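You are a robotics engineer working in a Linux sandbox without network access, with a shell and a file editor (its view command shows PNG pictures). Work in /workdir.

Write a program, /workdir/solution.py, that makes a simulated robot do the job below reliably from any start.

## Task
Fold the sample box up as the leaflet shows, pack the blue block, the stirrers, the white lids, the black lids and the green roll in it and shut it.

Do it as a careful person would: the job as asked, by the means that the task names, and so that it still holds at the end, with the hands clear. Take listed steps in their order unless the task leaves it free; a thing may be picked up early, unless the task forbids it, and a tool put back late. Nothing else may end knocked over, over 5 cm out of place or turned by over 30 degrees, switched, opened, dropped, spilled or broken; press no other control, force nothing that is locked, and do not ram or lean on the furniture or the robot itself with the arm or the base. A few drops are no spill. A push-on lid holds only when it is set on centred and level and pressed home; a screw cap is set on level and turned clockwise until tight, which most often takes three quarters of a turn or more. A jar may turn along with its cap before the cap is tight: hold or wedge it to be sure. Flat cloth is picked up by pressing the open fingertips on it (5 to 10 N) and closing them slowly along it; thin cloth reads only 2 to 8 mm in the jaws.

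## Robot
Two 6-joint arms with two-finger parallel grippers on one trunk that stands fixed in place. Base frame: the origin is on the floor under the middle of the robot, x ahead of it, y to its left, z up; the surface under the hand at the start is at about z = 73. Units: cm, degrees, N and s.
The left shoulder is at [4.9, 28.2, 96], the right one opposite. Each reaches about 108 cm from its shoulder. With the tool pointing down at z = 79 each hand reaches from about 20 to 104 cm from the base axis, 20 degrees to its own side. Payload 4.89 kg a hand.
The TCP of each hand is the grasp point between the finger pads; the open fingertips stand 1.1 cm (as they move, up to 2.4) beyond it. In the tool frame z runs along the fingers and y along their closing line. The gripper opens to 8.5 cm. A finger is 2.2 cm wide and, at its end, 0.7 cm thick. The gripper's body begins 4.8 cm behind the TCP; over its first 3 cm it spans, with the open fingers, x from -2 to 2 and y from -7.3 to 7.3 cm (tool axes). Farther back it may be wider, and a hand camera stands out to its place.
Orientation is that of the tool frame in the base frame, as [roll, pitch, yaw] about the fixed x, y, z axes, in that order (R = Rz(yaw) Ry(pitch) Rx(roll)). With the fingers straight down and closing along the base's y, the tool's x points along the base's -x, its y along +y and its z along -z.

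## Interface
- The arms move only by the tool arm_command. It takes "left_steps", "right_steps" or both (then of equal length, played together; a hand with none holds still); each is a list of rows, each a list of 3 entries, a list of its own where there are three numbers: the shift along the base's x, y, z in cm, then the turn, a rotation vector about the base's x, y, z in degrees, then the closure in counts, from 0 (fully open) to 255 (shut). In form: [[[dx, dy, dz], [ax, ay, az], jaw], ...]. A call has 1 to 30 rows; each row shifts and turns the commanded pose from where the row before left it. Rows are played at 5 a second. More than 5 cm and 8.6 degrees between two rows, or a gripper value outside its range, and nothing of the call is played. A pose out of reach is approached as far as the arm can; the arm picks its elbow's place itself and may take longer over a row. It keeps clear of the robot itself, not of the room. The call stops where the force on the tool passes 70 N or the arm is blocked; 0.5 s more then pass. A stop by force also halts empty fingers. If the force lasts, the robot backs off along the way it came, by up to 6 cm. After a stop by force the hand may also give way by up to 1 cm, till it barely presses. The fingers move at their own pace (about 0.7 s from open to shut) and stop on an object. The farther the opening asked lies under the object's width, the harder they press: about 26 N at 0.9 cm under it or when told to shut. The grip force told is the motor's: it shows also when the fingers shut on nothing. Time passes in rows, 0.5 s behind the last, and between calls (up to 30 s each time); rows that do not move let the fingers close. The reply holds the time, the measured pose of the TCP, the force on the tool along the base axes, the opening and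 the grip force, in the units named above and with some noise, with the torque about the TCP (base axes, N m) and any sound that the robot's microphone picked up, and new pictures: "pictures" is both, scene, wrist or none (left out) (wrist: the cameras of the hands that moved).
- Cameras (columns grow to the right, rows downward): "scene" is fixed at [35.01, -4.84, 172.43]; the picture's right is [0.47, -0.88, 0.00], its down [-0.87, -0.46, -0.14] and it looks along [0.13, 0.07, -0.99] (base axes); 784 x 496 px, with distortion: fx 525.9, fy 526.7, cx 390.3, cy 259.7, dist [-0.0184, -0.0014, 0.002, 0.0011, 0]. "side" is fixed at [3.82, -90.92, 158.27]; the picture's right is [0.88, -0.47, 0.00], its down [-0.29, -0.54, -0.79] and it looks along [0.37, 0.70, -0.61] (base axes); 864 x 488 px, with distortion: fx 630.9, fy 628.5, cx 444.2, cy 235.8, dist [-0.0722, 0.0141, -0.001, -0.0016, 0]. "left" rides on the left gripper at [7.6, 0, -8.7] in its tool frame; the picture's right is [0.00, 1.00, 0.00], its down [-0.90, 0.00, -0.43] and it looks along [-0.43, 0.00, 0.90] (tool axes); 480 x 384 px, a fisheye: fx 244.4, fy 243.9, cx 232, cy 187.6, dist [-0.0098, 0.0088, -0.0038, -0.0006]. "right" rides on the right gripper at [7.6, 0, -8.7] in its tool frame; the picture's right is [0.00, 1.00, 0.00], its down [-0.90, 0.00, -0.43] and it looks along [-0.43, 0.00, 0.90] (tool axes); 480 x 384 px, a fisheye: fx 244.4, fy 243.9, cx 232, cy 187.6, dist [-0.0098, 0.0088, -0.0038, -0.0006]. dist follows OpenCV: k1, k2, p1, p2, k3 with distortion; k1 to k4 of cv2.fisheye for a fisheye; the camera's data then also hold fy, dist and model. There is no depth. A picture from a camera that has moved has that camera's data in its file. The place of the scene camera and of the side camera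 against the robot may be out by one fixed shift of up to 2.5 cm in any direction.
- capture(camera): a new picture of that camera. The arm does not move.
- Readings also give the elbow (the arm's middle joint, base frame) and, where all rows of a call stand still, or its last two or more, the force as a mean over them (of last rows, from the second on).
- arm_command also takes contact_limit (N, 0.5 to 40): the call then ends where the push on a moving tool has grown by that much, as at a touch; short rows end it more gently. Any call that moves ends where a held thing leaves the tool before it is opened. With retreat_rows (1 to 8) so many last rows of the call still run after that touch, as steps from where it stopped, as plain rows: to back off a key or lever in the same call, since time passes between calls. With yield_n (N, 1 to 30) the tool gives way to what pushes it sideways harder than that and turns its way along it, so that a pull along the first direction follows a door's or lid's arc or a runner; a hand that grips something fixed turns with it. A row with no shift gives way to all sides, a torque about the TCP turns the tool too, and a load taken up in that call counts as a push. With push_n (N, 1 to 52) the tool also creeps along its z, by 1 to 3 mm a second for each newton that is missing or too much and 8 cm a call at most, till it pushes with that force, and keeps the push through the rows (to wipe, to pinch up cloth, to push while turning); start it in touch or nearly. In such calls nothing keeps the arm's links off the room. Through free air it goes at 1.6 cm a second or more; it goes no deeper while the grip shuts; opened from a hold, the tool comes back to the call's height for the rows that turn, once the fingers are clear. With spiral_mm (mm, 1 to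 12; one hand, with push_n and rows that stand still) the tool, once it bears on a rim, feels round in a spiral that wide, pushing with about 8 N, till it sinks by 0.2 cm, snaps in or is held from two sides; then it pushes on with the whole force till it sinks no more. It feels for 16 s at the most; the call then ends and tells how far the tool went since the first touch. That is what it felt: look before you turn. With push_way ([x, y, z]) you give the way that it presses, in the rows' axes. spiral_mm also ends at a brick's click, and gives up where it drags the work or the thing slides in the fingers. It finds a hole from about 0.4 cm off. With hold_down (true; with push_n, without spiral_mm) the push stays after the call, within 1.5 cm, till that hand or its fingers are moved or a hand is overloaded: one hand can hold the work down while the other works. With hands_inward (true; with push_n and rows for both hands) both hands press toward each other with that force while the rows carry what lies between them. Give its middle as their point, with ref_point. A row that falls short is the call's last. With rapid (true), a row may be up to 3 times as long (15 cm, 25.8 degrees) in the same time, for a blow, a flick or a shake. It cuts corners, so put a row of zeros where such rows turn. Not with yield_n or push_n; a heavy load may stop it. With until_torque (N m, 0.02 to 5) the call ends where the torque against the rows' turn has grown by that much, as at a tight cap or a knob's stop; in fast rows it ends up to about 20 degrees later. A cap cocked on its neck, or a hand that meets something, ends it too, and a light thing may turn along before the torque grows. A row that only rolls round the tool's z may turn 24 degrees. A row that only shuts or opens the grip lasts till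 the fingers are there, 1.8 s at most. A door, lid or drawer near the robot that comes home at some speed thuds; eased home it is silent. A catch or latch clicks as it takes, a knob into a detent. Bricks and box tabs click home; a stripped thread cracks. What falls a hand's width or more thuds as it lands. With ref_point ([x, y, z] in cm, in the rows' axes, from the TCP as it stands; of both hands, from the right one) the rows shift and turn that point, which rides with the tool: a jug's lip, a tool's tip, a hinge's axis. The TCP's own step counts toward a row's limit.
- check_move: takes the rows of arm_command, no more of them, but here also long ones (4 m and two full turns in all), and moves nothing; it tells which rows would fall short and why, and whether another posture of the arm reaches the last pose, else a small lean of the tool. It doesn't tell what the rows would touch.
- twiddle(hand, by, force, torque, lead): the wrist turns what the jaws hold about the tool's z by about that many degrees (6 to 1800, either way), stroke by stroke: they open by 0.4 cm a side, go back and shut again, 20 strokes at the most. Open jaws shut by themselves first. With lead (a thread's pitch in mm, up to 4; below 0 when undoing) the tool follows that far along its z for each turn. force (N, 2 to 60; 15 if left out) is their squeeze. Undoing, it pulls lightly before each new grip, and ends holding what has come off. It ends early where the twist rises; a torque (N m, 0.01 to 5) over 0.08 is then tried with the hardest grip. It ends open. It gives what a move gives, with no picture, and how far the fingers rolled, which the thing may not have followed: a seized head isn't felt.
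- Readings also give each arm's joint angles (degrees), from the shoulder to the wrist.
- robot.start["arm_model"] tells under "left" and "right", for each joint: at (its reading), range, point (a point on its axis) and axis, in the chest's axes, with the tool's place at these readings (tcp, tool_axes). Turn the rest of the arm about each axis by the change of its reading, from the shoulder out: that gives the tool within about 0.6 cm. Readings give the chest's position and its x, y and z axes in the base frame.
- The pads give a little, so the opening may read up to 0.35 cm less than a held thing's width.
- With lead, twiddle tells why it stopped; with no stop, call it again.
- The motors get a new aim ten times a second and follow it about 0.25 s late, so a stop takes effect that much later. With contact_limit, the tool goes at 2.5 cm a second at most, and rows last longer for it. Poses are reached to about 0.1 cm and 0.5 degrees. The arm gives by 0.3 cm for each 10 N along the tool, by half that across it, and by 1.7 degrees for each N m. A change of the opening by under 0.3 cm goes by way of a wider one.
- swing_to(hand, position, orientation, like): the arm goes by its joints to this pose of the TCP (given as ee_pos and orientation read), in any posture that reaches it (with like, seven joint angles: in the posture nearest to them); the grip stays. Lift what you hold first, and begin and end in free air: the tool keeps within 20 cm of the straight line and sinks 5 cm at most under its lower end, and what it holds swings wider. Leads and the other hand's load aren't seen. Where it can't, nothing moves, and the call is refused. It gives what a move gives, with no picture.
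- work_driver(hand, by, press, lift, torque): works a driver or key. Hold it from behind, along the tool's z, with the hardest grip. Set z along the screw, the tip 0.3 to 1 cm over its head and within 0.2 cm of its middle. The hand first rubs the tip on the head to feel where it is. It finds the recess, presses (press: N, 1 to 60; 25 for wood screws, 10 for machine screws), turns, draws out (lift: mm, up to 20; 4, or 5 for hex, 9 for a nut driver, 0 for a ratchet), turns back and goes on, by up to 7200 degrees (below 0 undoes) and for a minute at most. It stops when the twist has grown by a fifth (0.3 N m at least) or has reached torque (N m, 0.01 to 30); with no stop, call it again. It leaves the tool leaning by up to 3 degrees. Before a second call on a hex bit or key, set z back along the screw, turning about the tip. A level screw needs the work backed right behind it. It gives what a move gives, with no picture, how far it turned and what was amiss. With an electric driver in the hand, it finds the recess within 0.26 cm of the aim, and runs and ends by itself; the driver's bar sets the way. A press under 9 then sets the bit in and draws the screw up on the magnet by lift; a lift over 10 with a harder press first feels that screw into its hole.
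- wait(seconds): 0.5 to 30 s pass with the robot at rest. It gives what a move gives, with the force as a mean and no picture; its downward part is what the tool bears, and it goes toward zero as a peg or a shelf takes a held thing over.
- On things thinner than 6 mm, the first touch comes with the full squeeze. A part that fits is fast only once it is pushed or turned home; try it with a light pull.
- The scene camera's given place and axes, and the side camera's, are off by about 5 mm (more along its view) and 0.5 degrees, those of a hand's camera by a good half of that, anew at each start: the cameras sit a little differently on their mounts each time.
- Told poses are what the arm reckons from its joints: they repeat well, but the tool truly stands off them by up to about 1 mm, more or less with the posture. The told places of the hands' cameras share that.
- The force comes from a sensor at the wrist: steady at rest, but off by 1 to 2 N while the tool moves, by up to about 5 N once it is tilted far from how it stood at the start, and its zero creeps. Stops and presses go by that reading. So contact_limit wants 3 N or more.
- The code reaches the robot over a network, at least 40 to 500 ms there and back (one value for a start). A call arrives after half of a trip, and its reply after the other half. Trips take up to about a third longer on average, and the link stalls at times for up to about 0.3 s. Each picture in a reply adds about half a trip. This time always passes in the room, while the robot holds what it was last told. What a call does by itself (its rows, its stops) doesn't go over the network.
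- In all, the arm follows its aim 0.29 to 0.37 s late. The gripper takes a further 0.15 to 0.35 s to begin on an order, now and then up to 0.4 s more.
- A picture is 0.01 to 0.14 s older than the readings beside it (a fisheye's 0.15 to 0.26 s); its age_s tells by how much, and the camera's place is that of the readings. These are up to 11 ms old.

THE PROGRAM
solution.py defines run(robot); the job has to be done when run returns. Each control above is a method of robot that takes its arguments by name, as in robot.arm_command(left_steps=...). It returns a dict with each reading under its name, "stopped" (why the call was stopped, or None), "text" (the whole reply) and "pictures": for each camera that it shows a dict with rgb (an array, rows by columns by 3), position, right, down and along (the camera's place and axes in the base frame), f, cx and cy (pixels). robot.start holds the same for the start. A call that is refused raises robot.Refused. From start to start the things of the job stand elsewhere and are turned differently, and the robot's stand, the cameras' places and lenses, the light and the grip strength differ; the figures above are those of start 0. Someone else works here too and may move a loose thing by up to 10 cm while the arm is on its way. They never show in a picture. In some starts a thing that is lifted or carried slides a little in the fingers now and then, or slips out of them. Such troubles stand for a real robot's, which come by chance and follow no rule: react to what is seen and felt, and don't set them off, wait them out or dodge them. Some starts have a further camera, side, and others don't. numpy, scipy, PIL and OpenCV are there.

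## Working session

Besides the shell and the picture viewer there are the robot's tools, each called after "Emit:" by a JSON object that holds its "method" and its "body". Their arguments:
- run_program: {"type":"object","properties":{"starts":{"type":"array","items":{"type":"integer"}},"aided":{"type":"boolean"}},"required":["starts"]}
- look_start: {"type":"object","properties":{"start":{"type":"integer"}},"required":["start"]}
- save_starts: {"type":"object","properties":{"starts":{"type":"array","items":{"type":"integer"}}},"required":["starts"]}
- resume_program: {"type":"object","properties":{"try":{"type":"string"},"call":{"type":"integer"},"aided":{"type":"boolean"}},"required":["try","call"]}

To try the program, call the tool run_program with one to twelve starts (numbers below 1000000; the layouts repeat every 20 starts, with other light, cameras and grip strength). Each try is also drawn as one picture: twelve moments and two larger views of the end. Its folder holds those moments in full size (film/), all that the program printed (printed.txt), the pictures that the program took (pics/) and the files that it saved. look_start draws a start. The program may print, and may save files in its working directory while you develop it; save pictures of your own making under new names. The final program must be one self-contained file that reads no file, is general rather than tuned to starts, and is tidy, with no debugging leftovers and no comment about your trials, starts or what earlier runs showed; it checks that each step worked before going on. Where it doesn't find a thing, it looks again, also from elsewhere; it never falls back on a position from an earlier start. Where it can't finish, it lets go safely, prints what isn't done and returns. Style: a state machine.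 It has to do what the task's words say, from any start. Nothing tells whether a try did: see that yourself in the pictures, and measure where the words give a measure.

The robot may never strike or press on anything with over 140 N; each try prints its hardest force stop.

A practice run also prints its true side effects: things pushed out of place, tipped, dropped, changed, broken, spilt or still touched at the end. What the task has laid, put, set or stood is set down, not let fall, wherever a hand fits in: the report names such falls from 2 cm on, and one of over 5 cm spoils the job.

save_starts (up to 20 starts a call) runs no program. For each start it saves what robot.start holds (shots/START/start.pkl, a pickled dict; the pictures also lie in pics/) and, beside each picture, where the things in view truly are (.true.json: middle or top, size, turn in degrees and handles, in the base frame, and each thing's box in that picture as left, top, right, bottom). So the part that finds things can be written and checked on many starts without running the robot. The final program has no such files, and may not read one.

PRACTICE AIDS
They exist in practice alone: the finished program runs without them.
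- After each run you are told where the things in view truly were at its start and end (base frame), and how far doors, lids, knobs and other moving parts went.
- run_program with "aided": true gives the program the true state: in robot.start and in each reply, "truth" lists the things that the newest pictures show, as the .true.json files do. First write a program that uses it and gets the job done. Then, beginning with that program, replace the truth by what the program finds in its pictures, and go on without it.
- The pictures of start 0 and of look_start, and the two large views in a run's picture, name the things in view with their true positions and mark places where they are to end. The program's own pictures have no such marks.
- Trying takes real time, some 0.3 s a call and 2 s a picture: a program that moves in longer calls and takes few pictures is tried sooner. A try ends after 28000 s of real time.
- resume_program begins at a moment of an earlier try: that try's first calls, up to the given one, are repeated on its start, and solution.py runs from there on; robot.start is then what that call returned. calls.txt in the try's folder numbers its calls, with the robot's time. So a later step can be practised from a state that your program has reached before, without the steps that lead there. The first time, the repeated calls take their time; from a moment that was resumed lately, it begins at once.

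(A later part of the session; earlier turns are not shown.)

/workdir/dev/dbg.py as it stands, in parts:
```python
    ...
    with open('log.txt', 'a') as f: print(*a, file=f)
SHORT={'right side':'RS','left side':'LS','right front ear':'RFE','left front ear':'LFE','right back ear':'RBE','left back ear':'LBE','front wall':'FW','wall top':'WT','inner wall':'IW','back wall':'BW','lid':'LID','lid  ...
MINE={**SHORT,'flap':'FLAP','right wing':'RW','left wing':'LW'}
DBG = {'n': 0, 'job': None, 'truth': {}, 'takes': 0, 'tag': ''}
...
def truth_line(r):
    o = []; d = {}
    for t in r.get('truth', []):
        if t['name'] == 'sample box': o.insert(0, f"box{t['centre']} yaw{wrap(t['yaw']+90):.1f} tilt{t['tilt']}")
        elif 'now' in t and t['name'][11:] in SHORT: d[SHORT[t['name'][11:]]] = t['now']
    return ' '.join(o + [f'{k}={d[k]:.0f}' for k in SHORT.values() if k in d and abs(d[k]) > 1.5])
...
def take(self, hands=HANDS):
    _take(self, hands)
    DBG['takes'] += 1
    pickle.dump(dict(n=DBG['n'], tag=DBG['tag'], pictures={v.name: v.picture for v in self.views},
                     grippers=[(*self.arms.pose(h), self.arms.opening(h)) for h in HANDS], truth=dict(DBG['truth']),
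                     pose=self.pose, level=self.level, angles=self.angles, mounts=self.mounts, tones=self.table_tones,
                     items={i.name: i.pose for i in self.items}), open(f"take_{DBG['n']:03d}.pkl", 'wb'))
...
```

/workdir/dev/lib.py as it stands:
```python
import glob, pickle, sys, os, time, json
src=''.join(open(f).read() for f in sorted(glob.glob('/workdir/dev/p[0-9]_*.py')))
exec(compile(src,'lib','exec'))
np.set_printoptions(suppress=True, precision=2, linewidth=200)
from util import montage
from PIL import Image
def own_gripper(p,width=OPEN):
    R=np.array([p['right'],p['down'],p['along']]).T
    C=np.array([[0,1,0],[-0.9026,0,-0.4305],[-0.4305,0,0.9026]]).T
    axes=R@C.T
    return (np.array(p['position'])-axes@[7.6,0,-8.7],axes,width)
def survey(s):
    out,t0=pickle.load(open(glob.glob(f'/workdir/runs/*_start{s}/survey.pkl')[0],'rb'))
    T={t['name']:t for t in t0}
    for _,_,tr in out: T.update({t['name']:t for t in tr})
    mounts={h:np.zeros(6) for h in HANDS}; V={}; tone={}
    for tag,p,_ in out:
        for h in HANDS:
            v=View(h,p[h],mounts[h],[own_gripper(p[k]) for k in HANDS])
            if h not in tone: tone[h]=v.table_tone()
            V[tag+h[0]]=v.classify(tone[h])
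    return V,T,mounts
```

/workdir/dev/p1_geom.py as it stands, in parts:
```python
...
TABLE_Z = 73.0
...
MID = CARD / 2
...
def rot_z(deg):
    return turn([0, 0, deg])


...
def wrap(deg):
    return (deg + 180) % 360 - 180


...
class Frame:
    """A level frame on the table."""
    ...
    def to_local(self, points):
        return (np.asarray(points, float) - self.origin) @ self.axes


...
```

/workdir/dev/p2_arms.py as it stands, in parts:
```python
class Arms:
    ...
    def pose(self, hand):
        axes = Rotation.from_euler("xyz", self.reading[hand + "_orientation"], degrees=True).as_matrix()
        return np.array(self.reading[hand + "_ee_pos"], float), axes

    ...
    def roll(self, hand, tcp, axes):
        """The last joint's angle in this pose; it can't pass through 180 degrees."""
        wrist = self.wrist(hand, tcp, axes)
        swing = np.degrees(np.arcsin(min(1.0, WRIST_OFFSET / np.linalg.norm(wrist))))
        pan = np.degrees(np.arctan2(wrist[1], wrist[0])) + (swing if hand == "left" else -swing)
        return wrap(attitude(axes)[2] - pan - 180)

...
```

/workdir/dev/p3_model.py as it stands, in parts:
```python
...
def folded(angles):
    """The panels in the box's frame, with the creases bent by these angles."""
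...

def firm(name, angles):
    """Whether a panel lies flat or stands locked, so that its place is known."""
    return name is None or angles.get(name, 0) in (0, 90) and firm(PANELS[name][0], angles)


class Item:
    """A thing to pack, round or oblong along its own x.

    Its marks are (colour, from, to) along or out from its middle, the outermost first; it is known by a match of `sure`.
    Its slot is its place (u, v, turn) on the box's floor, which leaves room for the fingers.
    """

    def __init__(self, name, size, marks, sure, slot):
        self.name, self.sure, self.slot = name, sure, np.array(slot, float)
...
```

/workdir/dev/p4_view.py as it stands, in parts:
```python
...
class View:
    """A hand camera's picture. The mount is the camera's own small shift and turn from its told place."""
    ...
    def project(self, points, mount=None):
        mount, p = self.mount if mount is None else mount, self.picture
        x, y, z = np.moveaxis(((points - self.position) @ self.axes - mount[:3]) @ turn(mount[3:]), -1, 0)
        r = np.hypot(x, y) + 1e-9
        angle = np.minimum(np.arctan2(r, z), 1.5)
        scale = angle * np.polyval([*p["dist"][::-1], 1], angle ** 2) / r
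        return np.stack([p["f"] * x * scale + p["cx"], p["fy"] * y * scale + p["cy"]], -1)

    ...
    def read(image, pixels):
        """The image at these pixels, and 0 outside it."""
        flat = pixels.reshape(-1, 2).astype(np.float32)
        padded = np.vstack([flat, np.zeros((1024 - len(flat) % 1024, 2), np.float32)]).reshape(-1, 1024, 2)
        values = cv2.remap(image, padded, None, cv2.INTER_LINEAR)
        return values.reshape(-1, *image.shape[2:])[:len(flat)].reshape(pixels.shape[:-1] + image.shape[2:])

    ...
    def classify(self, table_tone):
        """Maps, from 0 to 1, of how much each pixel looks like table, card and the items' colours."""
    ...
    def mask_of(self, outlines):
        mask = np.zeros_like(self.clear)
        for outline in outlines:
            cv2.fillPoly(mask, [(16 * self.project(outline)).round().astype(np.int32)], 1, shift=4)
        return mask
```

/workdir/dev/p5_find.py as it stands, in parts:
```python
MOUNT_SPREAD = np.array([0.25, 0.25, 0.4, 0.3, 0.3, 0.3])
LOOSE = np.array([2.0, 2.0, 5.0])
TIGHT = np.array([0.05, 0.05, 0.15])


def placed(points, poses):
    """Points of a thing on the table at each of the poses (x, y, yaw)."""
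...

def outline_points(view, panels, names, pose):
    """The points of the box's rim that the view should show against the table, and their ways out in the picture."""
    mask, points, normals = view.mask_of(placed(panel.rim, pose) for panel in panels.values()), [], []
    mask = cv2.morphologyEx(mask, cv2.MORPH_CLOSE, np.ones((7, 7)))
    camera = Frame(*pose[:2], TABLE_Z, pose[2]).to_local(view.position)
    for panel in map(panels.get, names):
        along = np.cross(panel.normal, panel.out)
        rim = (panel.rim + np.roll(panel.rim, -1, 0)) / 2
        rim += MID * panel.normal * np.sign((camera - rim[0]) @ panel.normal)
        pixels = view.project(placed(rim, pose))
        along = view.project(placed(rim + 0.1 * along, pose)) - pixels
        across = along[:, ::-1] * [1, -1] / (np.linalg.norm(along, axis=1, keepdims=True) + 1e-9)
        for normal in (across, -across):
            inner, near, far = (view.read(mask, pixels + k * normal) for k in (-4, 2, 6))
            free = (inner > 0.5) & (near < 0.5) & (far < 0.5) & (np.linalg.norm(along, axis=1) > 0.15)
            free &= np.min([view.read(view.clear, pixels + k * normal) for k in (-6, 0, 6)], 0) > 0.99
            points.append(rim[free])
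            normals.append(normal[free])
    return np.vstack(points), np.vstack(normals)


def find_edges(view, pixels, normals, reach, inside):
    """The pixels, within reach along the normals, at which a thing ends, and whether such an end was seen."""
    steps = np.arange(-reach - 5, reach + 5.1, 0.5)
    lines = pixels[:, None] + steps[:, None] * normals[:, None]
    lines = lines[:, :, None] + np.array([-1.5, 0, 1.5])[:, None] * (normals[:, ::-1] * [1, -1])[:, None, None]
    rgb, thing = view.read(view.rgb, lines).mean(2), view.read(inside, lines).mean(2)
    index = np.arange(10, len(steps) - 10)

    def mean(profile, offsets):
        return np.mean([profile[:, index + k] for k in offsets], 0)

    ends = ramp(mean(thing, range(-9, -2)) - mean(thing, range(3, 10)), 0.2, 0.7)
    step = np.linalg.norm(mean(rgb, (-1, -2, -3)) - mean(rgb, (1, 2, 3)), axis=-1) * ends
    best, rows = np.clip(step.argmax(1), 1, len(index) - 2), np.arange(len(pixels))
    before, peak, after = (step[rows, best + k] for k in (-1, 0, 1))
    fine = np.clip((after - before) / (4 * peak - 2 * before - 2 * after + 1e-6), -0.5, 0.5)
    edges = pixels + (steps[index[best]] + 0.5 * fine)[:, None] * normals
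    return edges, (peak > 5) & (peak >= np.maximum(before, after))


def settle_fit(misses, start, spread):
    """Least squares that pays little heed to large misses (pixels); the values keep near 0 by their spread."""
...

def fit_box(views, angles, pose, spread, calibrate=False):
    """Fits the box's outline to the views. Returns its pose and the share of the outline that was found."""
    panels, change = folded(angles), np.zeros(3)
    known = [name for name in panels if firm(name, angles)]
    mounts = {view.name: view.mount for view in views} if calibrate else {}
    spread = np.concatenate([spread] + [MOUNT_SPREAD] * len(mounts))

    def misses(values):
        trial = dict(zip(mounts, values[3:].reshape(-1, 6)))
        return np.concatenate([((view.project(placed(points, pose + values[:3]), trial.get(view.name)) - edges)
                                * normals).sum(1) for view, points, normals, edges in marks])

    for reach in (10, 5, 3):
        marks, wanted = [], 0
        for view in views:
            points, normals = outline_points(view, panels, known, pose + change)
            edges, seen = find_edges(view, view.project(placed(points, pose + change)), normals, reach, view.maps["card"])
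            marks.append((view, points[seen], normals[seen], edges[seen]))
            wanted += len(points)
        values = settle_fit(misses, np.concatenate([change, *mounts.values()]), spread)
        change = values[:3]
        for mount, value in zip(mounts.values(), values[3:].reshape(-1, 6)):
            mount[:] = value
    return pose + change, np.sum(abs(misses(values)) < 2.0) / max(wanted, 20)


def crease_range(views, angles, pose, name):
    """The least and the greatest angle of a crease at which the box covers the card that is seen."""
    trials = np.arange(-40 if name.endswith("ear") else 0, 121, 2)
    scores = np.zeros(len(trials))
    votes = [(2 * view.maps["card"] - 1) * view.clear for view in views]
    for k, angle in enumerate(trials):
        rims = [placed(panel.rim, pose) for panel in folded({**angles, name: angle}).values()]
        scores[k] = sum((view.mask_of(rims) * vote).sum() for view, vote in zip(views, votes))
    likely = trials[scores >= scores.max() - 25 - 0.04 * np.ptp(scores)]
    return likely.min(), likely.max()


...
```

```bash
cd /workdir; head -150 runs/026_start4/log.txt | cut -c1-220
```

```text
== SURVEY fold the right side up (after call 0, cpu 0)
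  [1] t=3.8 | L 49.99,18.98,33.98 F0,0,0 w8.53 | R 50.01,-19.03,33.96 F-0,0,-0 w8.53 
  [2] SEE left box[42.5, 1.1, 73.1] yaw1.0 tilt0
  [3] SEE right box[42.5, 1.1, 73.1] yaw1.0 tilt0
    fit L [42.59  1.41  1.17] share 0.96 err [0.09 0.31 0.17]
  [4] t=8.3 | L 5.05,13.02,15.97 F0,-0,0 w8.53 | R 5.00,-12.96,15.91 F-1,0,0 w8.53 
  [5] SEE left box[42.5, 1.1, 73.1] yaw1.0 tilt0
  [6] SEE right box[42.5, 1.1, 73.1] yaw1.0 tilt0
    fit L [42.41  1.17  0.69] share 1.00 err [-0.09  0.07 -0.31]
    spot blue block r42 seen [ 62.12  21.85 -31.53] err [ 0.02 -0.15] -1
    spot stirrers r42 seen [ 27.78 -20.61 -33.38] err [-0.02 -0.01] 1
    spot white lids r42 seen [26.84 22.01  0.  ] err [0.04 0.01]
    spot black lids r42 seen [ 47.53 -26.11   0.  ] err [-0.17  0.09]
    spot green roll r42 seen [42.3  21.31 -0.  ] err [0.3  0.21]
== CLEAR_WAY fold the right side up (after call 6, cpu 3)
  [7] t=13.7 | R -0.07,-25.92,18.92 F-0,1,0 w8.53 
  [8] check ok
  [9] t=16.4 | L 0.11,20.12,8.06 F-0,-1,0 w8.53 
  [10] SEE left box[42.5, 1.1, 73.1] yaw1.0 tilt0
    spot green roll r1.8 seen [41.97 21.13 -0.  ] err [-0.03  0.03]
  [11] check ok
  [12] t=18.1 | L -0.14,19.95,3.07 F-0,-0,0 w6.92 
  [13] t=19.9 cl | L -0.14,19.94,0.60 F0,0,1 w6.92 
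  [14] t=22.4 | L -0.16,19.95,0.63 F0,-0,-0 w4.45 
  [15] t=23.6 | L -0.15,19.96,3.25 F-0,-0,-1 w4.45 
  [16] t=24.6 | L -0.13,21.96,3.28 F-0,-0,0 w4.45 
  [17] t=26.4 cl | L -0.08,21.93,0.61 F-0,0,3 w4.45 
  [18] t=29.8 | L -0.17,21.94,8.55 F-0,-0,-1 w5.20 
  [19] t=33.7 | L 4.98,7.44,15.91 F0,0,-0 w8.53 | R 4.93,-7.45,15.98 F-0,0,-0 w8.53 
  [20] SEE left box[42.5, 1.1, 73.1] yaw1.0 tilt0
  [21] SEE right box[42.5, 1.1, 73.1] yaw1.0 tilt0
    fit T [42.43  1.16  0.72] share 1.00 err [-0.07  0.06 -0.28]
    spot blue block r1.8 seen [ 62.17  21.91 -31.01] err [ 0.07 -0.09] -0
    spot stirrers r1.8 seen [ 27.73 -20.62 -33.43] err [-0.07 -0.02] 1
    spot white lids r1.8 seen [26.78 22.05  0.  ] err [-0.02  0.05]
    spot black lids r1.8 NOT SEEN [ 47.53 -26.11   0.  ] 
    spot black lids r12 NOT SEEN [ 47.53 -26.11   0.  ] 
    spot green roll r1.8 seen [42.11 23.23  0.  ] err [0.01 0.13]
== FOLD fold the right side up (after call 21, cpu 3)
  [22] t=36.3 | L -0.04,2.39,5.51 F0,0,0 w8.53 | R -0.04,-16.11,15.96 F-1,0,-0 w8.53 
  [23] t=39.0 cl | L -0.03,2.45,0.65 F0,0,1 w8.53 
  [24] t=40.6 press | L 0.03,2.42,0.37 F-2,2,26 w8.55 
  [25] SEE right box[42.5, 1.1, 73.1] yaw1.0 tilt0
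    fit T [42.4   1.18  0.74] share 1.00 err [-0.1   0.08 -0.26]
  [26] t=43.7 | l 26N | R -0.10,-15.43,0.00 F-1,-18,5 w8.53 
  [27] t=50.5 | l 25N | R -0.15,-7.47,1.52 F-3,-8,12 w8.55 
  [28] t=53.0 | l 25N | R -0.13,-13.51,7.96 F-1,1,-1 w8.53 
== CHECK_FOLD fold the right side up (after call 28, cpu 3)
  [29] t=55.8 | L 4.93,7.46,15.92 F0,-0,-0 w8.53 | R 4.88,-7.45,15.97 F-1,-0,-0 w8.53 
  [30] SEE left box[42.5, 1.2, 73.1] yaw1.0 tilt0 RS=82 RFE=-34 RBE=-34
  [31] SEE right box[42.5, 1.2, 73.1] yaw1.0 tilt0 RS=82 RFE=-34 RBE=-34
    fit T [42.44  1.2   0.75] share 0.96 err [-0.06 -0.   -0.25]
    fit T [42.45  1.2   0.73] share 0.81 err [-0.05  0.   -0.27]
    spot black lids r1.8 NOT SEEN [ 47.53 -26.11   0.  ] 
    spot black lids r12 NOT SEEN [ 47.53 -26.11   0.  ] 
    crease RS 78..90
== FOLD fold the left side up (after call 31, cpu 4)
  [32] t=58.6 | L -0.07,16.11,15.85 F0,-0,-0 w8.53 | R -0.10,-2.43,5.48 F0,0,0 w8.53 
  [33] t=61.3 cl | R -0.10,-2.38,0.68 F-0,1,0 w8.53 
  [34] t=62.9 press | R -0.08,-2.37,0.38 F-6,1,25 w8.55 
  [35] SEE left box[42.5, 1.2, 73.1] yaw1.0 tilt0 RS=82 RFE=-34 RBE=-34
    fit T [42.46  1.17  0.76] share 1.00 err [-0.04 -0.03 -0.24]
  [36] t=66.0 | L -0.07,15.35,-0.01 F1,18,4 w8.53 | r 26N 
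  [37] t=72.8 | L -0.07,7.44,1.56 F-0,8,15 w8.55 | r 26N 
  [38] t=75.2 | L -0.13,13.50,7.90 F0,0,-0 w8.53 | r 26N 
== CHECK_FOLD fold the left side up (after call 38, cpu 4)
  [39] t=78.0 | L 4.94,7.41,15.89 F0,1,-0 w8.53 | R 4.95,-7.45,15.87 F-1,0,1 w8.53 
  [40] SEE left box[42.6, 1.1, 73.1] yaw1.0 tilt0 RS=82 LS=82 RFE=-34 LFE=-34 RBE=-34 LBE=-34
  [41] SEE right box[42.6, 1.1, 73.1] yaw1.0 tilt0 RS=82 LS=82 RFE=-34 LFE=-34 RBE=-34 LBE=-34
    fit T [42.5   1.06  0.82] share 0.93 err [-0.1  -0.04 -0.18]
    fit T [42.5   1.07  0.82] share 0.79 err [-0.1  -0.03 -0.18]
    spot black lids r1.8 NOT SEEN [ 47.53 -26.11   0.  ] 
    spot black lids r12 NOT SEEN [ 47.53 -26.11   0.  ] 
    crease LS 78..88
== FOLD fold the left front ear in (after call 41, cpu 4)
  [42] t=82.5 | L -9.18,16.66,15.83 F0,0,-0 w4.99 | R 0.89,-2.18,5.36 F-1,1,0 w8.53 
  [43] t=85.2 cl | R 0.91,-2.11,0.57 F0,0,-0 w8.53 
  [44] t=86.8 press | R 0.91,-2.13,0.39 F-3,-2,24 w8.55 
  [45] SEE left box[42.6, 1.1, 73.1] yaw1.0 tilt0 RS=82 LS=82 RFE=-34 RBE=-34 LBE=-34
    fit T [42.54  1.07  0.83] share 0.92 err [-0.06 -0.03 -0.17]
  [46] t=92.3 | L -4.44,8.77,2.43 F0,1,-0 w2.24 | r 25N 
  [47] t=95.3 | L -8.19,8.53,7.89 F1,0,-0 w5.04 | r 25N 
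== CHECK_FOLD fold the left front ear in (after call 47, cpu 4)
  [48] t=100.1 | L 4.86,7.49,15.86 F-0,0,0 w8.53 | R 4.92,-7.55,15.78 F-1,0,0 w8.53 
  [49] SEE left box[42.6, 1.1, 73.1] yaw1.0 tilt0 RS=82 LS=81 RFE=-34 LFE=82 RBE=-34 LBE=-34
  [50] SEE right box[42.6, 1.1, 73.1] yaw1.0 tilt0 RS=82 LS=81 RFE=-34 LFE=82 RBE=-34 LBE=-34
    fit T [42.51  1.05  0.89] share 0.95 err [-0.09 -0.05 -0.11]
    fit T [42.51  1.04  0.9 ] share 0.95 err [-0.09 -0.06 -0.1 ]
    spot black lids r1.8 NOT SEEN [ 47.53 -26.11   0.  ] 
    spot black lids r12 NOT SEEN [ 47.53 -26.11   0.  ] 
    crease LFE 0..120
== FOLD fold the right front ear in (after call 50, cpu 5)
  [51] t=104.7 | L 0.84,2.19,5.45 F1,0,1 w8.53 | R -9.21,-16.81,15.77 F-1,0,0 w5.04 
  [52] t=107.4 cl | L 0.87,2.20,0.63 F0,0,1 w8.53 
  [53] t=109.0 press | L 0.86,2.17,0.40 F-4,3,25 w8.55 
  [54] SEE right box[42.6, 1.1, 73.1] yaw1.0 tilt0 RS=82 LS=81 LFE=82 RBE=-34 LBE=-34
    fit T [42.55  1.05  0.87] share 0.96 err [-0.05 -0.05 -0.13]
  [55] t=114.5 | l 27N | R -4.48,-8.98,2.28 F-0,0,0 w2.24 
  [56] t=117.5 | l 27N | R -8.20,-8.76,7.74 F-1,-0,-1 w5.04 
== CHECK_FOLD fold the right front ear in (after call 56, cpu 5)
  [57] t=122.3 | L 4.94,7.50,15.91 F-0,0,0 w8.53 | R 4.90,-7.64,15.78 F-1,-0,-0 w8.53 
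  [58] SEE left box[42.6, 1.1, 73.1] yaw1.0 tilt0 RS=81 LS=81 RFE=83 LFE=82 RBE=-34 LBE=-34
  [59] SEE right box[42.6, 1.1, 73.1] yaw1.0 tilt0 RS=81 LS=81 RFE=83 LFE=82 RBE=-34 LBE=-34
    fit T [42.53  1.06  0.87] share 0.96 err [-0.07 -0.04 -0.13]
    fit T [42.53  1.07  0.84] share 0.96 err [-0.07 -0.03 -0.16]
    spot black lids r1.8 NOT SEEN [ 47.53 -26.11   0.  ] 
    spot black lids r12 NOT SEEN [ 47.53 -26.11   0.  ] 
    crease RFE 0..120
== FOLD lift the front wall (after call 59, cpu 5)
  [60] t=125.5 | L -1.07,1.80,5.43 F1,-0,1 w8.53 | R -12.14,-12.08,15.71 F-0,1,-1 w8.53 
  [61] t=128.2 cl | L -1.04,1.77,0.67 F0,0,1 w8.53 
  [62] t=129.7 press | L -1.02,1.76,0.34 F-9,5,47 w8.61 
  [63] SEE right box[42.6, 1.1, 73.1] yaw1.0 tilt0 RS=81 LS=81 RFE=83 LFE=82 LBE=-34
    fit T [42.57  1.04  0.94] share 0.91 err [-0.03 -0.06 -0.06]
  [64] t=131.8 | l 50N | R -13.26,-11.53,8.79 F-1,0,-0 w1.51 
  [65] t=134.6 | l 50N | R -13.24,-10.77,0.02 F-1,-26,14 w1.51 
  [66] t=138.6 | l 50N | R -10.23,-16.81,4.38 F-1,1,0 w1.51 
== CHECK_FOLD lift the front wall (after call 66, cpu 5)
  [67] t=141.8 | L 4.88,7.37,15.75 F-0,0,0 w8.53 | R 4.95,-7.63,15.73 F-1,0,-0 w8.53 
  [68] SEE left box[42.7, 1.2, 73.1] yaw0.0 tilt0 RS=81 LS=81 RFE=83 LFE=82 RBE=-34 LBE=-34 FW=21
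  [69] SEE right box[42.7, 1.2, 73.1] yaw0.0 tilt0 RS=81 LS=81 RFE=83 LFE=82 RBE=-34 LBE=-34 FW=21
    fit T [42.58  1.03  0.56] share 0.94 err [-0.12 -0.17  0.56]
    fit T [42.58  1.04  0.53] share 0.72 err [-0.12 -0.16  0.53]
    spot black lids r1.8 NOT SEEN [ 47.53 -26.11   0.  ] 
    spot black lids r12 NOT SEEN [ 47.53 -26.11   0.  ] 
    crease FW 16..28
== FOLD roll the front wall over (after call 69, cpu 6)
  [70] t=146.4 | L 3.29,1.38,5.33 F0,1,0 w8.53 | R -15.02,-2.09,15.74 F-0,1,0 w8.53 
  [71] t=149.1 cl | L 3.31,1.37,0.60 F-0,1,3 w8.53 
  [72] t=150.7 press | L 3.28,1.33,0.54 F-8,2,29 w8.55 
  [73] SEE right box[42.7, 1.1, 73.1] yaw0.0 tilt0 RS=81 LS=81 RFE=83 LFE=82 RBE=-34 LBE=-34 FW=21
    fit T [42.58  1.03  0.57] share 0.05 err [-0.12 -0.07  0.57]
    fit L [41.26  1.89  6.24] share 0.05 err [-1.44  0.79  6.24]
!! Failed the box is out of sight
== RECOVER roll the front wall over (after call 73, cpu 6)
  [74] t=153.9 | L 3.31,1.43,15.94 F-0,1,-0 w8.53 
  [75] t=155.8 | R -15.03,-2.17,15.80 F0,0,-0 w8.53 
== SURVEY roll the front wall over (after call 75, cpu 6)
  [76] t=159.6 | L 7.57,17.92,33.85 F-0,-0,0 w8.53 | R 7.21,-20.21,33.75 F-0,0,-0 w8.53 
  [77] SEE left box[42.7, 1.2, 73.1] yaw0.0 tilt0 RS=81 LS=81 RFE=83 LFE=82 RBE=-34 LBE=-34
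  [78] SEE right box[42.7, 1.2, 73.1] yaw0.0 tilt0 RS=81 LS=81 RFE=83 LFE=82 RBE=-34 LBE=-34
    fit L [42.54  1.16  0.23] share 0.57 err [-0.16 -0.04  0.23]
    fit L [42.55  1.07  0.47] share 0.84 err [-0.15 -0.13  0.47]
== CHECK_FOLD roll the front wall over (after call 78, cpu 7)
  [79] t=163.0 | L 5.01,7.51,15.87 F0,0,0 w8.53 | R 4.98,-7.68,15.71 F-1,1,-0 w8.53 
  [80] SEE left box[42.7, 1.2, 73.1] yaw0.0 tilt0 RS=81 LS=81 RFE=83 LFE=82 RBE=-34 LBE=-34
  [81] SEE right box[42.7, 1.2, 73.1] yaw0.0 tilt0 RS=81 LS=81 RFE=83 LFE=82 RBE=-34 LBE=-34
    fit T [42.6   1.09  0.49] share 0.61 err [-0.1  -0.11  0.49]
    fit T [42.6   1.09  0.48] share 0.89 err [-0.1  -0.11  0.48]
    spot black lids r1.8 NOT SEEN [ 47.51 -26.11   0.  ] 
```

```bash
cd /workdir && cat dev/util.py && ls runs/026_start4/pics | head -40 | tr '\n' ' ' && cat > dev/lib2.py <<'EOF'
from lib import *
def load(run, n):
    d = pickle.load(open(glob.glob(f'/workdir/runs/{run}*/take_{n:03d}.pkl')[0], 'rb'))
    d['views'] = [View(h, p, d['mounts'][h], d['grippers']).classify(d['tones'][h]) for h, p in d['pictures'].items()]
    return d
TN={'lid flap':'flap','right lid wing':'right wing','left lid wing':'left wing'}
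def true_angles(d):
    return {TN.get(k[11:],k[11:]): t['now'] for k,t in d['truth'].items() if k.startswith('sample box ') and 'now' in t}
def true_pose(d):
    b=d['truth']['sample box']; return np.array([*b['centre'][:2], wrap(b['yaw']+90)])
def overlay(view, angles, pose, scale=2, firm_only=False, colour=(255,0,255)):
    im = cv2.resize(np.ascontiguousarray(view.picture['rgb']), None, fx=scale, fy=scale, interpolation=cv2.INTER_CUBIC)
    im[cv2.resize(view.clear, None, fx=scale, fy=scale) < 0.5] //= 2
    if angles is not None:
      for name, p in folded(angles).items():
        pts = (view.project(placed(p.rim, pose)) + 0.5) * scale - 0.5
        cv2.polylines(im, [(pts*16).round().astype(np.int32)], True, colour if firm(name, angles) else (0,255,255), 1, cv2.LINE_AA, 4)
    return im
def sheet(ims, path, cols=2):
    h=max(i.shape[0] for i in ims); w=max(i.shape[1] for i in ims); rows=(len(ims)+cols-1)//cols
    S=np.zeros((rows*h,cols*w,3),np.uint8)
    for k,i in enumerate(ims):
        if i.ndim==2: i=np.repeat((np.clip(i,0,1)*255).astype(np.uint8)[...,None],3,2)
        S[k//cols*h:k//cols*h+i.shape[0],k%cols*w:k%cols*w+i.shape[1]]=i
    Image.fromarray(S).save(path)
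EOF
cd dev && cat > t3.py <<'EOF'
from lib2 import *
ims=[]
for a in sys.argv[1:]:
    run,n=a.split(':'); d=load(run,int(n))
    for v in d['views']: ims.append(overlay(v,d['angles'],d['pose'] if d['pose'] is not None else true_pose(d),1.5))
sheet(ims,'/workdir/pics/a.png',2)
EOF
python3 t3.py 026_start4:73 026_start4:63 026_start4:69; grep -n "fit L\|==" ../runs/026_start7/log.txt | tail -42 | head -24
```

```text
import sys, json, glob, os; sys.path.insert(0,'/workdir/dev')
import numpy as np, cv2
from PIL import Image
from base import project, plane_view
def load(path):
    c=json.load(open(path[:-4]+'.json')); c['rgb']=np.array(Image.open(path).convert('RGB'))
    for k in ('position','right','down','along','dist'): c[k]=np.array(c[k])
    return c
def montage(ims, cols, out, scale=1, labels=None):
    ims=[np.array(Image.open(i).convert('RGB')) if isinstance(i,str) else i for i in ims]
    ims=[cv2.resize(i,None,fx=scale,fy=scale,interpolation=cv2.INTER_CUBIC if scale>1 else cv2.INTER_AREA) for i in ims]
    h=max(i.shape[0] for i in ims); w=max(i.shape[1] for i in ims)
    rows=-(-len(ims)//cols); W=np.zeros((rows*h,cols*w,3),np.uint8)
    for k,i in enumerate(ims):
        i=np.ascontiguousarray(i)
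        if labels: cv2.putText(i,str(labels[k]),(4,16),0,0.55,(255,255,0),1,cv2.LINE_AA)
        W[k//cols*h:k//cols*h+i.shape[0],k%cols*w:k%cols*w+i.shape[1]]=i
    Image.fromarray(W).save(out)
000_left.json 000_left.png 000_right.json 000_right.png 000_scene.json 000_scene.png 000_side.json 000_side.png 002_left.json 002_left.png 003_right.json 003_right.png 006_left.json 006_left.png 007_right.json 007_right.png 012_left.json 012_left.png 025_left.json 025_left.png 026_right.json 026_right.png 031_right.json 031_right.png 038_left.json 038_left.png 039_right.json 039_right.png 044_left.json 044_left.png 051_left.json 051_left.png 052_right.json 052_right.png 057_left.json 057_left.png 063_left.json 063_left.png 064_right.json 064_right.png 200:== SURVEY roll the front wall over (after call 110, cpu 13)
204:    fit L [70.86 -1.23  1.89] share 0.19 err [   4.16   -0.63 -179.11]
205:    fit L [71.44 -0.49 -7.05] share 0.35 err [  4.74   0.11 171.95]
209:    fit L [44.09 -2.14  0.44] share 0.26 err [-22.61  -1.54 179.44]
210:    fit L [50.89 -0.72  1.12] share 0.14 err [ -15.81   -0.12 -179.88]
214:    fit L [69.51 -0.53  1.01] share 0.25 err [   2.81    0.07 -179.99]
215:    fit L [69.97 -0.5  -4.48] share 0.39 err [  3.27   0.1  174.52]
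217:== RECOVER roll the front wall over (after call 119, cpu 15)
220:== SURVEY roll the front wall over (after call 121, cpu 15)
224:    fit L [71.04 -0.52 -0.22] share 0.16 err [  4.34   0.08 178.78]
225:    fit L [71.14 -0.11 -1.23] share 0.39 err [  4.44   0.49 177.77]
229:    fit L [44.06 -2.35  0.79] share 0.26 err [-22.64  -1.75 179.79]
230:    fit L [50.99 -0.75  1.14] share 0.14 err [ -15.71   -0.15 -179.86]
234:    fit L [69.48 -0.52  1.09] share 0.24 err [   2.78    0.08 -179.91]
235:    fit L [69.67 -0.36 -1.39] share 0.41 err [  2.97   0.24 177.61]
237:== RECOVER roll the front wall over (after call 130, cpu 18)
240:== SURVEY roll the front wall over (after call 132, cpu 18)
244:    fit L [71.11 -1.36  0.25] share 0.18 err [  4.41  -0.76 179.25]
245:    fit L [70.89 -1.23  1.59] share 0.30 err [   4.19   -0.63 -179.41]
249:    fit L [44.07 -2.26  0.68] share 0.25 err [-22.63  -1.66 179.68]
250:    fit L [51.64  2.07 -5.34] share 0.13 err [-15.06   2.67 173.66]
254:    fit L [69.52 -0.51  0.74] share 0.23 err [  2.82   0.09 179.74]
255:    fit L [69.48 -0.71  1.63] share 0.40 err [   2.78   -0.11 -179.37]
257:== RECOVER roll the front wall over (after call 141, cpu 20)
```

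View /workdir/pics/a.png

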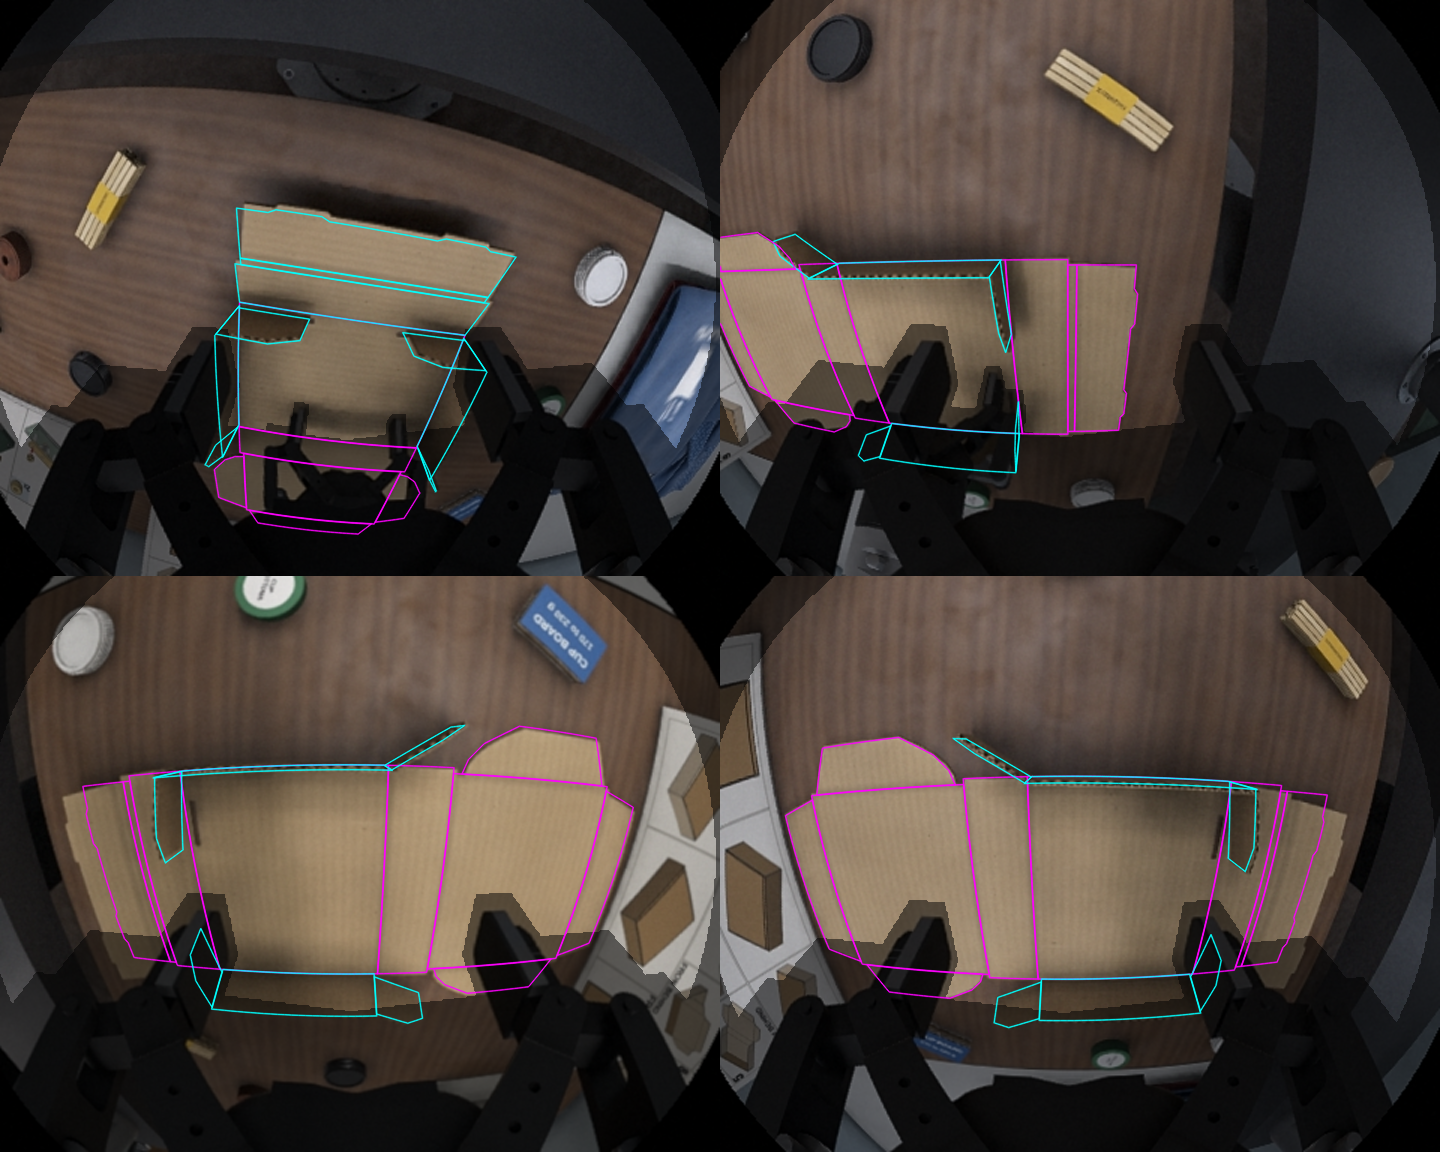

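```bash
cd /workdir/dev && python3 - <<'EOF'
s=open('p5_find.py').read()
a=s.index('def outline_points'); b=s.index('def find_edges')
s=s[:a]+'''def rim_points(angles):
    """The points of all panels' rims in one array, with the way along the rim and the panel's normal at each."""
    return np.hstack([[(rim + np.roll(rim, -1, 0)) / 2, np.cross(normal, out), np.broadcast_to(normal, rim.shape)]
                      for rim, out, normal in folded(angles).values()])


def outline_points(view, angles, pose):
    """Which rim points the view should show against the table, their offsets to the card's face and their ways out."""
    mask = view.mask_of(placed(panel.rim, pose) for panel in folded(angles).values())
    mask = cv2.morphologyEx(mask, cv2.MORPH_CLOSE, np.ones((7, 7)))
    camera = Frame(*pose[:2], TABLE_Z, pose[2]).to_local(view.position)
    rim, along, normal = rim_points(angles)
    offsets = MID * normal * np.sign(((camera - rim) * normal).sum(1, keepdims=True))
    pixels = view.project(placed(rim + offsets, pose))
    along = view.project(placed(rim + offsets + 0.1 * along, pose)) - pixels
    length = np.linalg.norm(along, axis=1, keepdims=True)
    out = along[:, ::-1] * [1, -1] / (length + 1e-9)
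    out[view.read(mask, pixels + 4 * out) > 0.5] *= -1
    inner, near, far = (view.read(mask, pixels + k * out) for k in (-4, 2, 6))
    free = (inner > 0.5) & (near < 0.5) & (far < 0.5) & (length[:, 0] > 0.15)
    free &= np.min([view.read(view.clear, pixels + k * out) for k in (-6, 0, 6)], 0) > 0.99
    return np.flatnonzero(free), offsets[free], out[free]


'''+s[b:]
a=s.index('def fit_box'); b=s.index('def crease_range')
s=s[:a]+'''def fit_box(views, angles, pose, spread, calibrate=False):
    """Fits the box's outline to the views, by its pose and the creases that are neither flat nor locked."""
    loose = [name for name, angle in angles.items() if angle not in (0, 90)]
    mounts = {view.name: view.mount for view in views} if calibrate else {}
    spread = np.concatenate([spread, [CREASE_SPREAD] * len(loose)] + [MOUNT_SPREAD] * len(mounts))
    values = np.concatenate([np.zeros(3 + len(loose)), *mounts.values()])

    def shape(values):
        return {**angles, **{name: angles[name] + change for name, change in zip(loose, values[3:])}}

    def misses(values):
        points = placed(rim_points(shape(values))[0], pose + values[:3])
        trial = dict(zip(mounts, values[3 + len(loose):].reshape(-1, 6)))
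        return np.concatenate([((view.project(points[index] + offsets, trial.get(view.name)) - edges) * normals).sum(1)
                               for view, index, offsets, normals, edges in marks])

    for reach in (10, 5, 3):
        marks, wanted, now = [], 0, pose + values[:3]
        points = placed(rim_points(shape(values))[0], now)
        for view in views:
            index, offsets, normals = outline_points(view, shape(values), now)
            offsets = offsets @ rot_z(now[2]).T
            edges, seen = find_edges(view, view.project(points[index] + offsets), normals, reach, view.maps["card"])
            marks.append((view, index[seen], offsets[seen], normals[seen], edges[seen]))
            wanted += len(index)
        values = settle_fit(misses, values, spread)
        for mount, value in zip(mounts.values(), values[3 + len(loose):].reshape(-1, 6)):
            mount[:] = value
    return Fit(pose + values[:3], shape(values), np.sum(abs(misses(values)) < 2.0) / max(wanted, 20))


'''+s[b:]
s=s.replace('''TIGHT = np.array([0.05, 0.05, 0.15])
''','''TIGHT = np.array([0.05, 0.05, 0.15])
CREASE_SPREAD = 2.0
Fit = namedtuple("Fit", "pose angles share")
''')
open('p5_find.py','w').write(s)
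s=open('p3_model.py').read()
a=s.index('def firm'); b=s.index('class Item')
open('p3_model.py','w').write(s[:a]+s[b:])
s=open('lib2.py').read().replace("colour if firm(name, angles) else (0,255,255)","colour")
open('lib2.py','w').write(s)
EOF
cat > t4.py <<'EOF'
from lib2 import *
SH={'right side':'RS','left side':'LS','right front ear':'RFE','left front ear':'LFE','right back ear':'RBE','left back ear':'LBE','front wall':'FW','wall top':'WT','inner wall':'IW','back wall':'BW','lid':'LID','flap':'FLAP','right wing':'RW','left wing':'LW'}
for run in sys.argv[1:]:
  for f in sorted(glob.glob(f'/workdir/runs/{run}/take_*.pkl'))[2:18]:
    n=int(f[-7:-4]); d=load(run,n); ta=true_angles(d); tp=true_pose(d)
    if not d['tag'].startswith(('FOLD','CHECK_FOLD')): continue
    LIK={'side':82,'front wall':25}
    ang={k:(82 if k.endswith('side') else 25 if k=='front wall' else -32 if v<0 else 85) for k,v in ta.items() if abs(v)>2}
    t=time.time(); F=fit_box(d['views'],ang,d['pose'],TIGHT)
    print(run,n,d['tag'][:34].ljust(34),f'{F.share:.2f}',np.array([*(F.pose-tp)[:2],wrap(F.pose[2]-tp[2])]),' '.join(f'{SH[k]}{F.angles[k]-ta[k]:+.0f}' for k in ang),f'{time.time()-t:.1f}s')
EOF
python3 t4.py 026_start4 026_start7 026_start16
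```

```text
026_start4 25 FOLD fold the right side up        1.00 [-0.1   0.08 -0.26]  0.1s
026_start4 31 CHECK_FOLD fold the right side up  0.93 [-0.06  0.01 -0.28] RBE+1 RS+2 RFE+1 0.1s
026_start4 35 FOLD fold the left side up         1.00 [-0.04 -0.03 -0.24] RBE+2 RS-0 RFE+2 0.1s
026_start4 41 CHECK_FOLD fold the left side up   0.84 [-0.1  -0.02 -0.21] RBE+1 RS+2 LBE+1 LS+1 LFE+1 RFE+1 0.1s
026_start4 45 FOLD fold the left front ear in    0.83 [-0.06 -0.01 -0.19] RBE+2 RS-0 LBE+2 LS-1 LFE-2 RFE+1 0.1s
026_start4 50 CHECK_FOLD fold the left front ear 0.87 [-0.09 -0.04 -0.13] RBE+1 RS+2 LBE+0 LS+2 LFE+3 RFE+1 0.1s
026_start4 54 FOLD fold the right front ear in   0.92 [-0.05 -0.04 -0.09] RBE+2 RS-1 LBE+2 LS+1 LFE+2 RFE-2 0.1s
026_start4 59 CHECK_FOLD fold the right front ea 0.86 [-0.07 -0.05 -0.11] RBE+0 RS+2 LBE+0 LS+1 LFE+3 RFE+2 0.1s
026_start4 63 FOLD lift the front wall           0.89 [-0.03 -0.03 -0.08] RBE+0 RS+0 LBE+2 LS+1 LFE+3 RFE+2 0.1s
026_start4 69 CHECK_FOLD lift the front wall     0.84 [-0.11 -0.12  0.41] RBE+0 RS+3 LBE+1 LS+0 LFE+3 RFE+2 FW-0 0.2s
026_start4 73 FOLD roll the front wall over      0.96 [-0.16 -0.04  0.39] RBE+2 RS+0 LBE+2 LS+1 LFE+3 RFE+2 FW+1 0.1s
026_start4 81 CHECK_FOLD roll the front wall ove 0.81 [-0.09 -0.09  0.43] RBE+1 RS-0 LBE+1 LS+0 LFE+3 RFE+2 FW-0 0.2s
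026_start4 85 FOLD roll the front wall over      0.96 [-0.14  0.    0.34] RBE+2 RS+0 LBE+2 LS+1 LFE+3 RFE+2 FW+0 0.1s
026_start7 25 FOLD fold the right side up        1.00 [-0.01  0.04  0.19]  0.1s
026_start7 31 CHECK_FOLD fold the right side up  0.86 [0.   0.07 0.27] RBE-0 RS+2 RFE+0 0.1s
026_start7 35 FOLD fold the left side up         1.00 [-0.02  0.07  0.25] RBE-1 RS+1 RFE-1 0.1s
026_start7 41 CHECK_FOLD fold the left side up   0.80 [-0.04  0.04  0.14] LS+0 LBE+1 LFE+1 RBE-0 RS+1 RFE-0 0.1s
026_start7 45 FOLD fold the left front ear in    0.93 [-0.    0.1   0.18] LS+1 LBE+3 LFE+1 RBE-1 RS+1 RFE-0 0.1s
026_start7 50 CHECK_FOLD fold the left front ear 0.76 [0.03 0.02 0.19] LS+2 LBE+1 LFE+2 RBE-1 RS+1 RFE-1 0.1s
026_start7 54 FOLD fold the right front ear in   0.76 [0.01 0.05 0.27] LS+1 LBE+3 LFE+2 RBE-1 RS+2 RFE-1 0.1s
026_start7 59 CHECK_FOLD fold the right front ea 0.80 [-0.06  0.06  0.25] LS+1 LBE+0 LFE+2 RBE-1 RS+2 RFE-2 0.2s
026_start7 63 FOLD lift the front wall           0.94 [-0.11  0.06  0.18] LS+0 LBE+0 LFE+2 RBE-1 RS+2 RFE-2 0.1s
026_start7 71 CHECK_FOLD lift the front wall     0.74 [-0.1  -0.12 -1.03] LS+2 LBE+0 LFE+2 RBE+2 RS-1 RFE-2 FW+0 0.2s
026_start7 75 FOLD roll the front wall over      0.92 [-0.11 -0.02 -0.73] LS+1 LBE+2 LFE+2 RBE-0 RS+0 RFE-2 FW+1 0.1s
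026_start16 40 FOLD fold the right side up        1.00 [-0.03 -0.05 -0.06]  0.1s
026_start16 46 CHECK_FOLD fold the right side up  0.88 [-0.   -0.01 -0.06] RS+3 RFE-1 RBE-0 0.1s
026_start16 50 FOLD fold the left side up         1.00 [ 0.04 -0.1  -0.09] RS+2 RFE-5 RBE-5 0.1s
026_start16 56 CHECK_FOLD fold the left side up   0.81 [-0.02  0.05 -0.12] RS+3 RFE-2 RBE-1 LBE-0 LS+3 LFE+1 0.1s
026_start16 60 FOLD fold the left front ear in    0.89 [ 0.01  0.07 -0.09] RS+0 RFE-3 RBE-5 LBE+1 LS-1 LFE-1 0.1s
026_start16 65 CHECK_FOLD fold the left front ear 0.84 [ 0.   -0.07 -0.1 ] RS+3 RFE-2 RBE-1 LBE+0 LS+2 LFE+2 0.1s
026_start16 69 FOLD fold the right front ear in   0.81 [ 0.05 -0.05  0.01] RS+1 RFE-4 RBE-5 LBE+1 LS+0 LFE+2 0.1s
026_start16 74 CHECK_FOLD fold the right front ea 0.85 [ 0.04 -0.01  0.01] RS+1 RFE-0 RBE-1 LBE+0 LS+1 LFE+2 0.1s
026_start16 78 FOLD lift the front wall           0.88 [0.01 0.03 0.02] RS+4 RFE-0 RBE-2 LBE+1 LS+1 LFE+2 0.1s
026_start16 84 CHECK_FOLD lift the front wall     0.85 [ 0.04 -0.09  0.53] RS+2 RFE-0 RBE-1 FW-1 LBE+0 LS+1 LFE+2 0.2s
026_start16 88 FOLD roll the front wall over      0.93 [-0.02 -0.1   0.49] RS+2 RFE-0 RBE-5 FW+0 LBE+1 LS+1 LFE+2 0.1s
```

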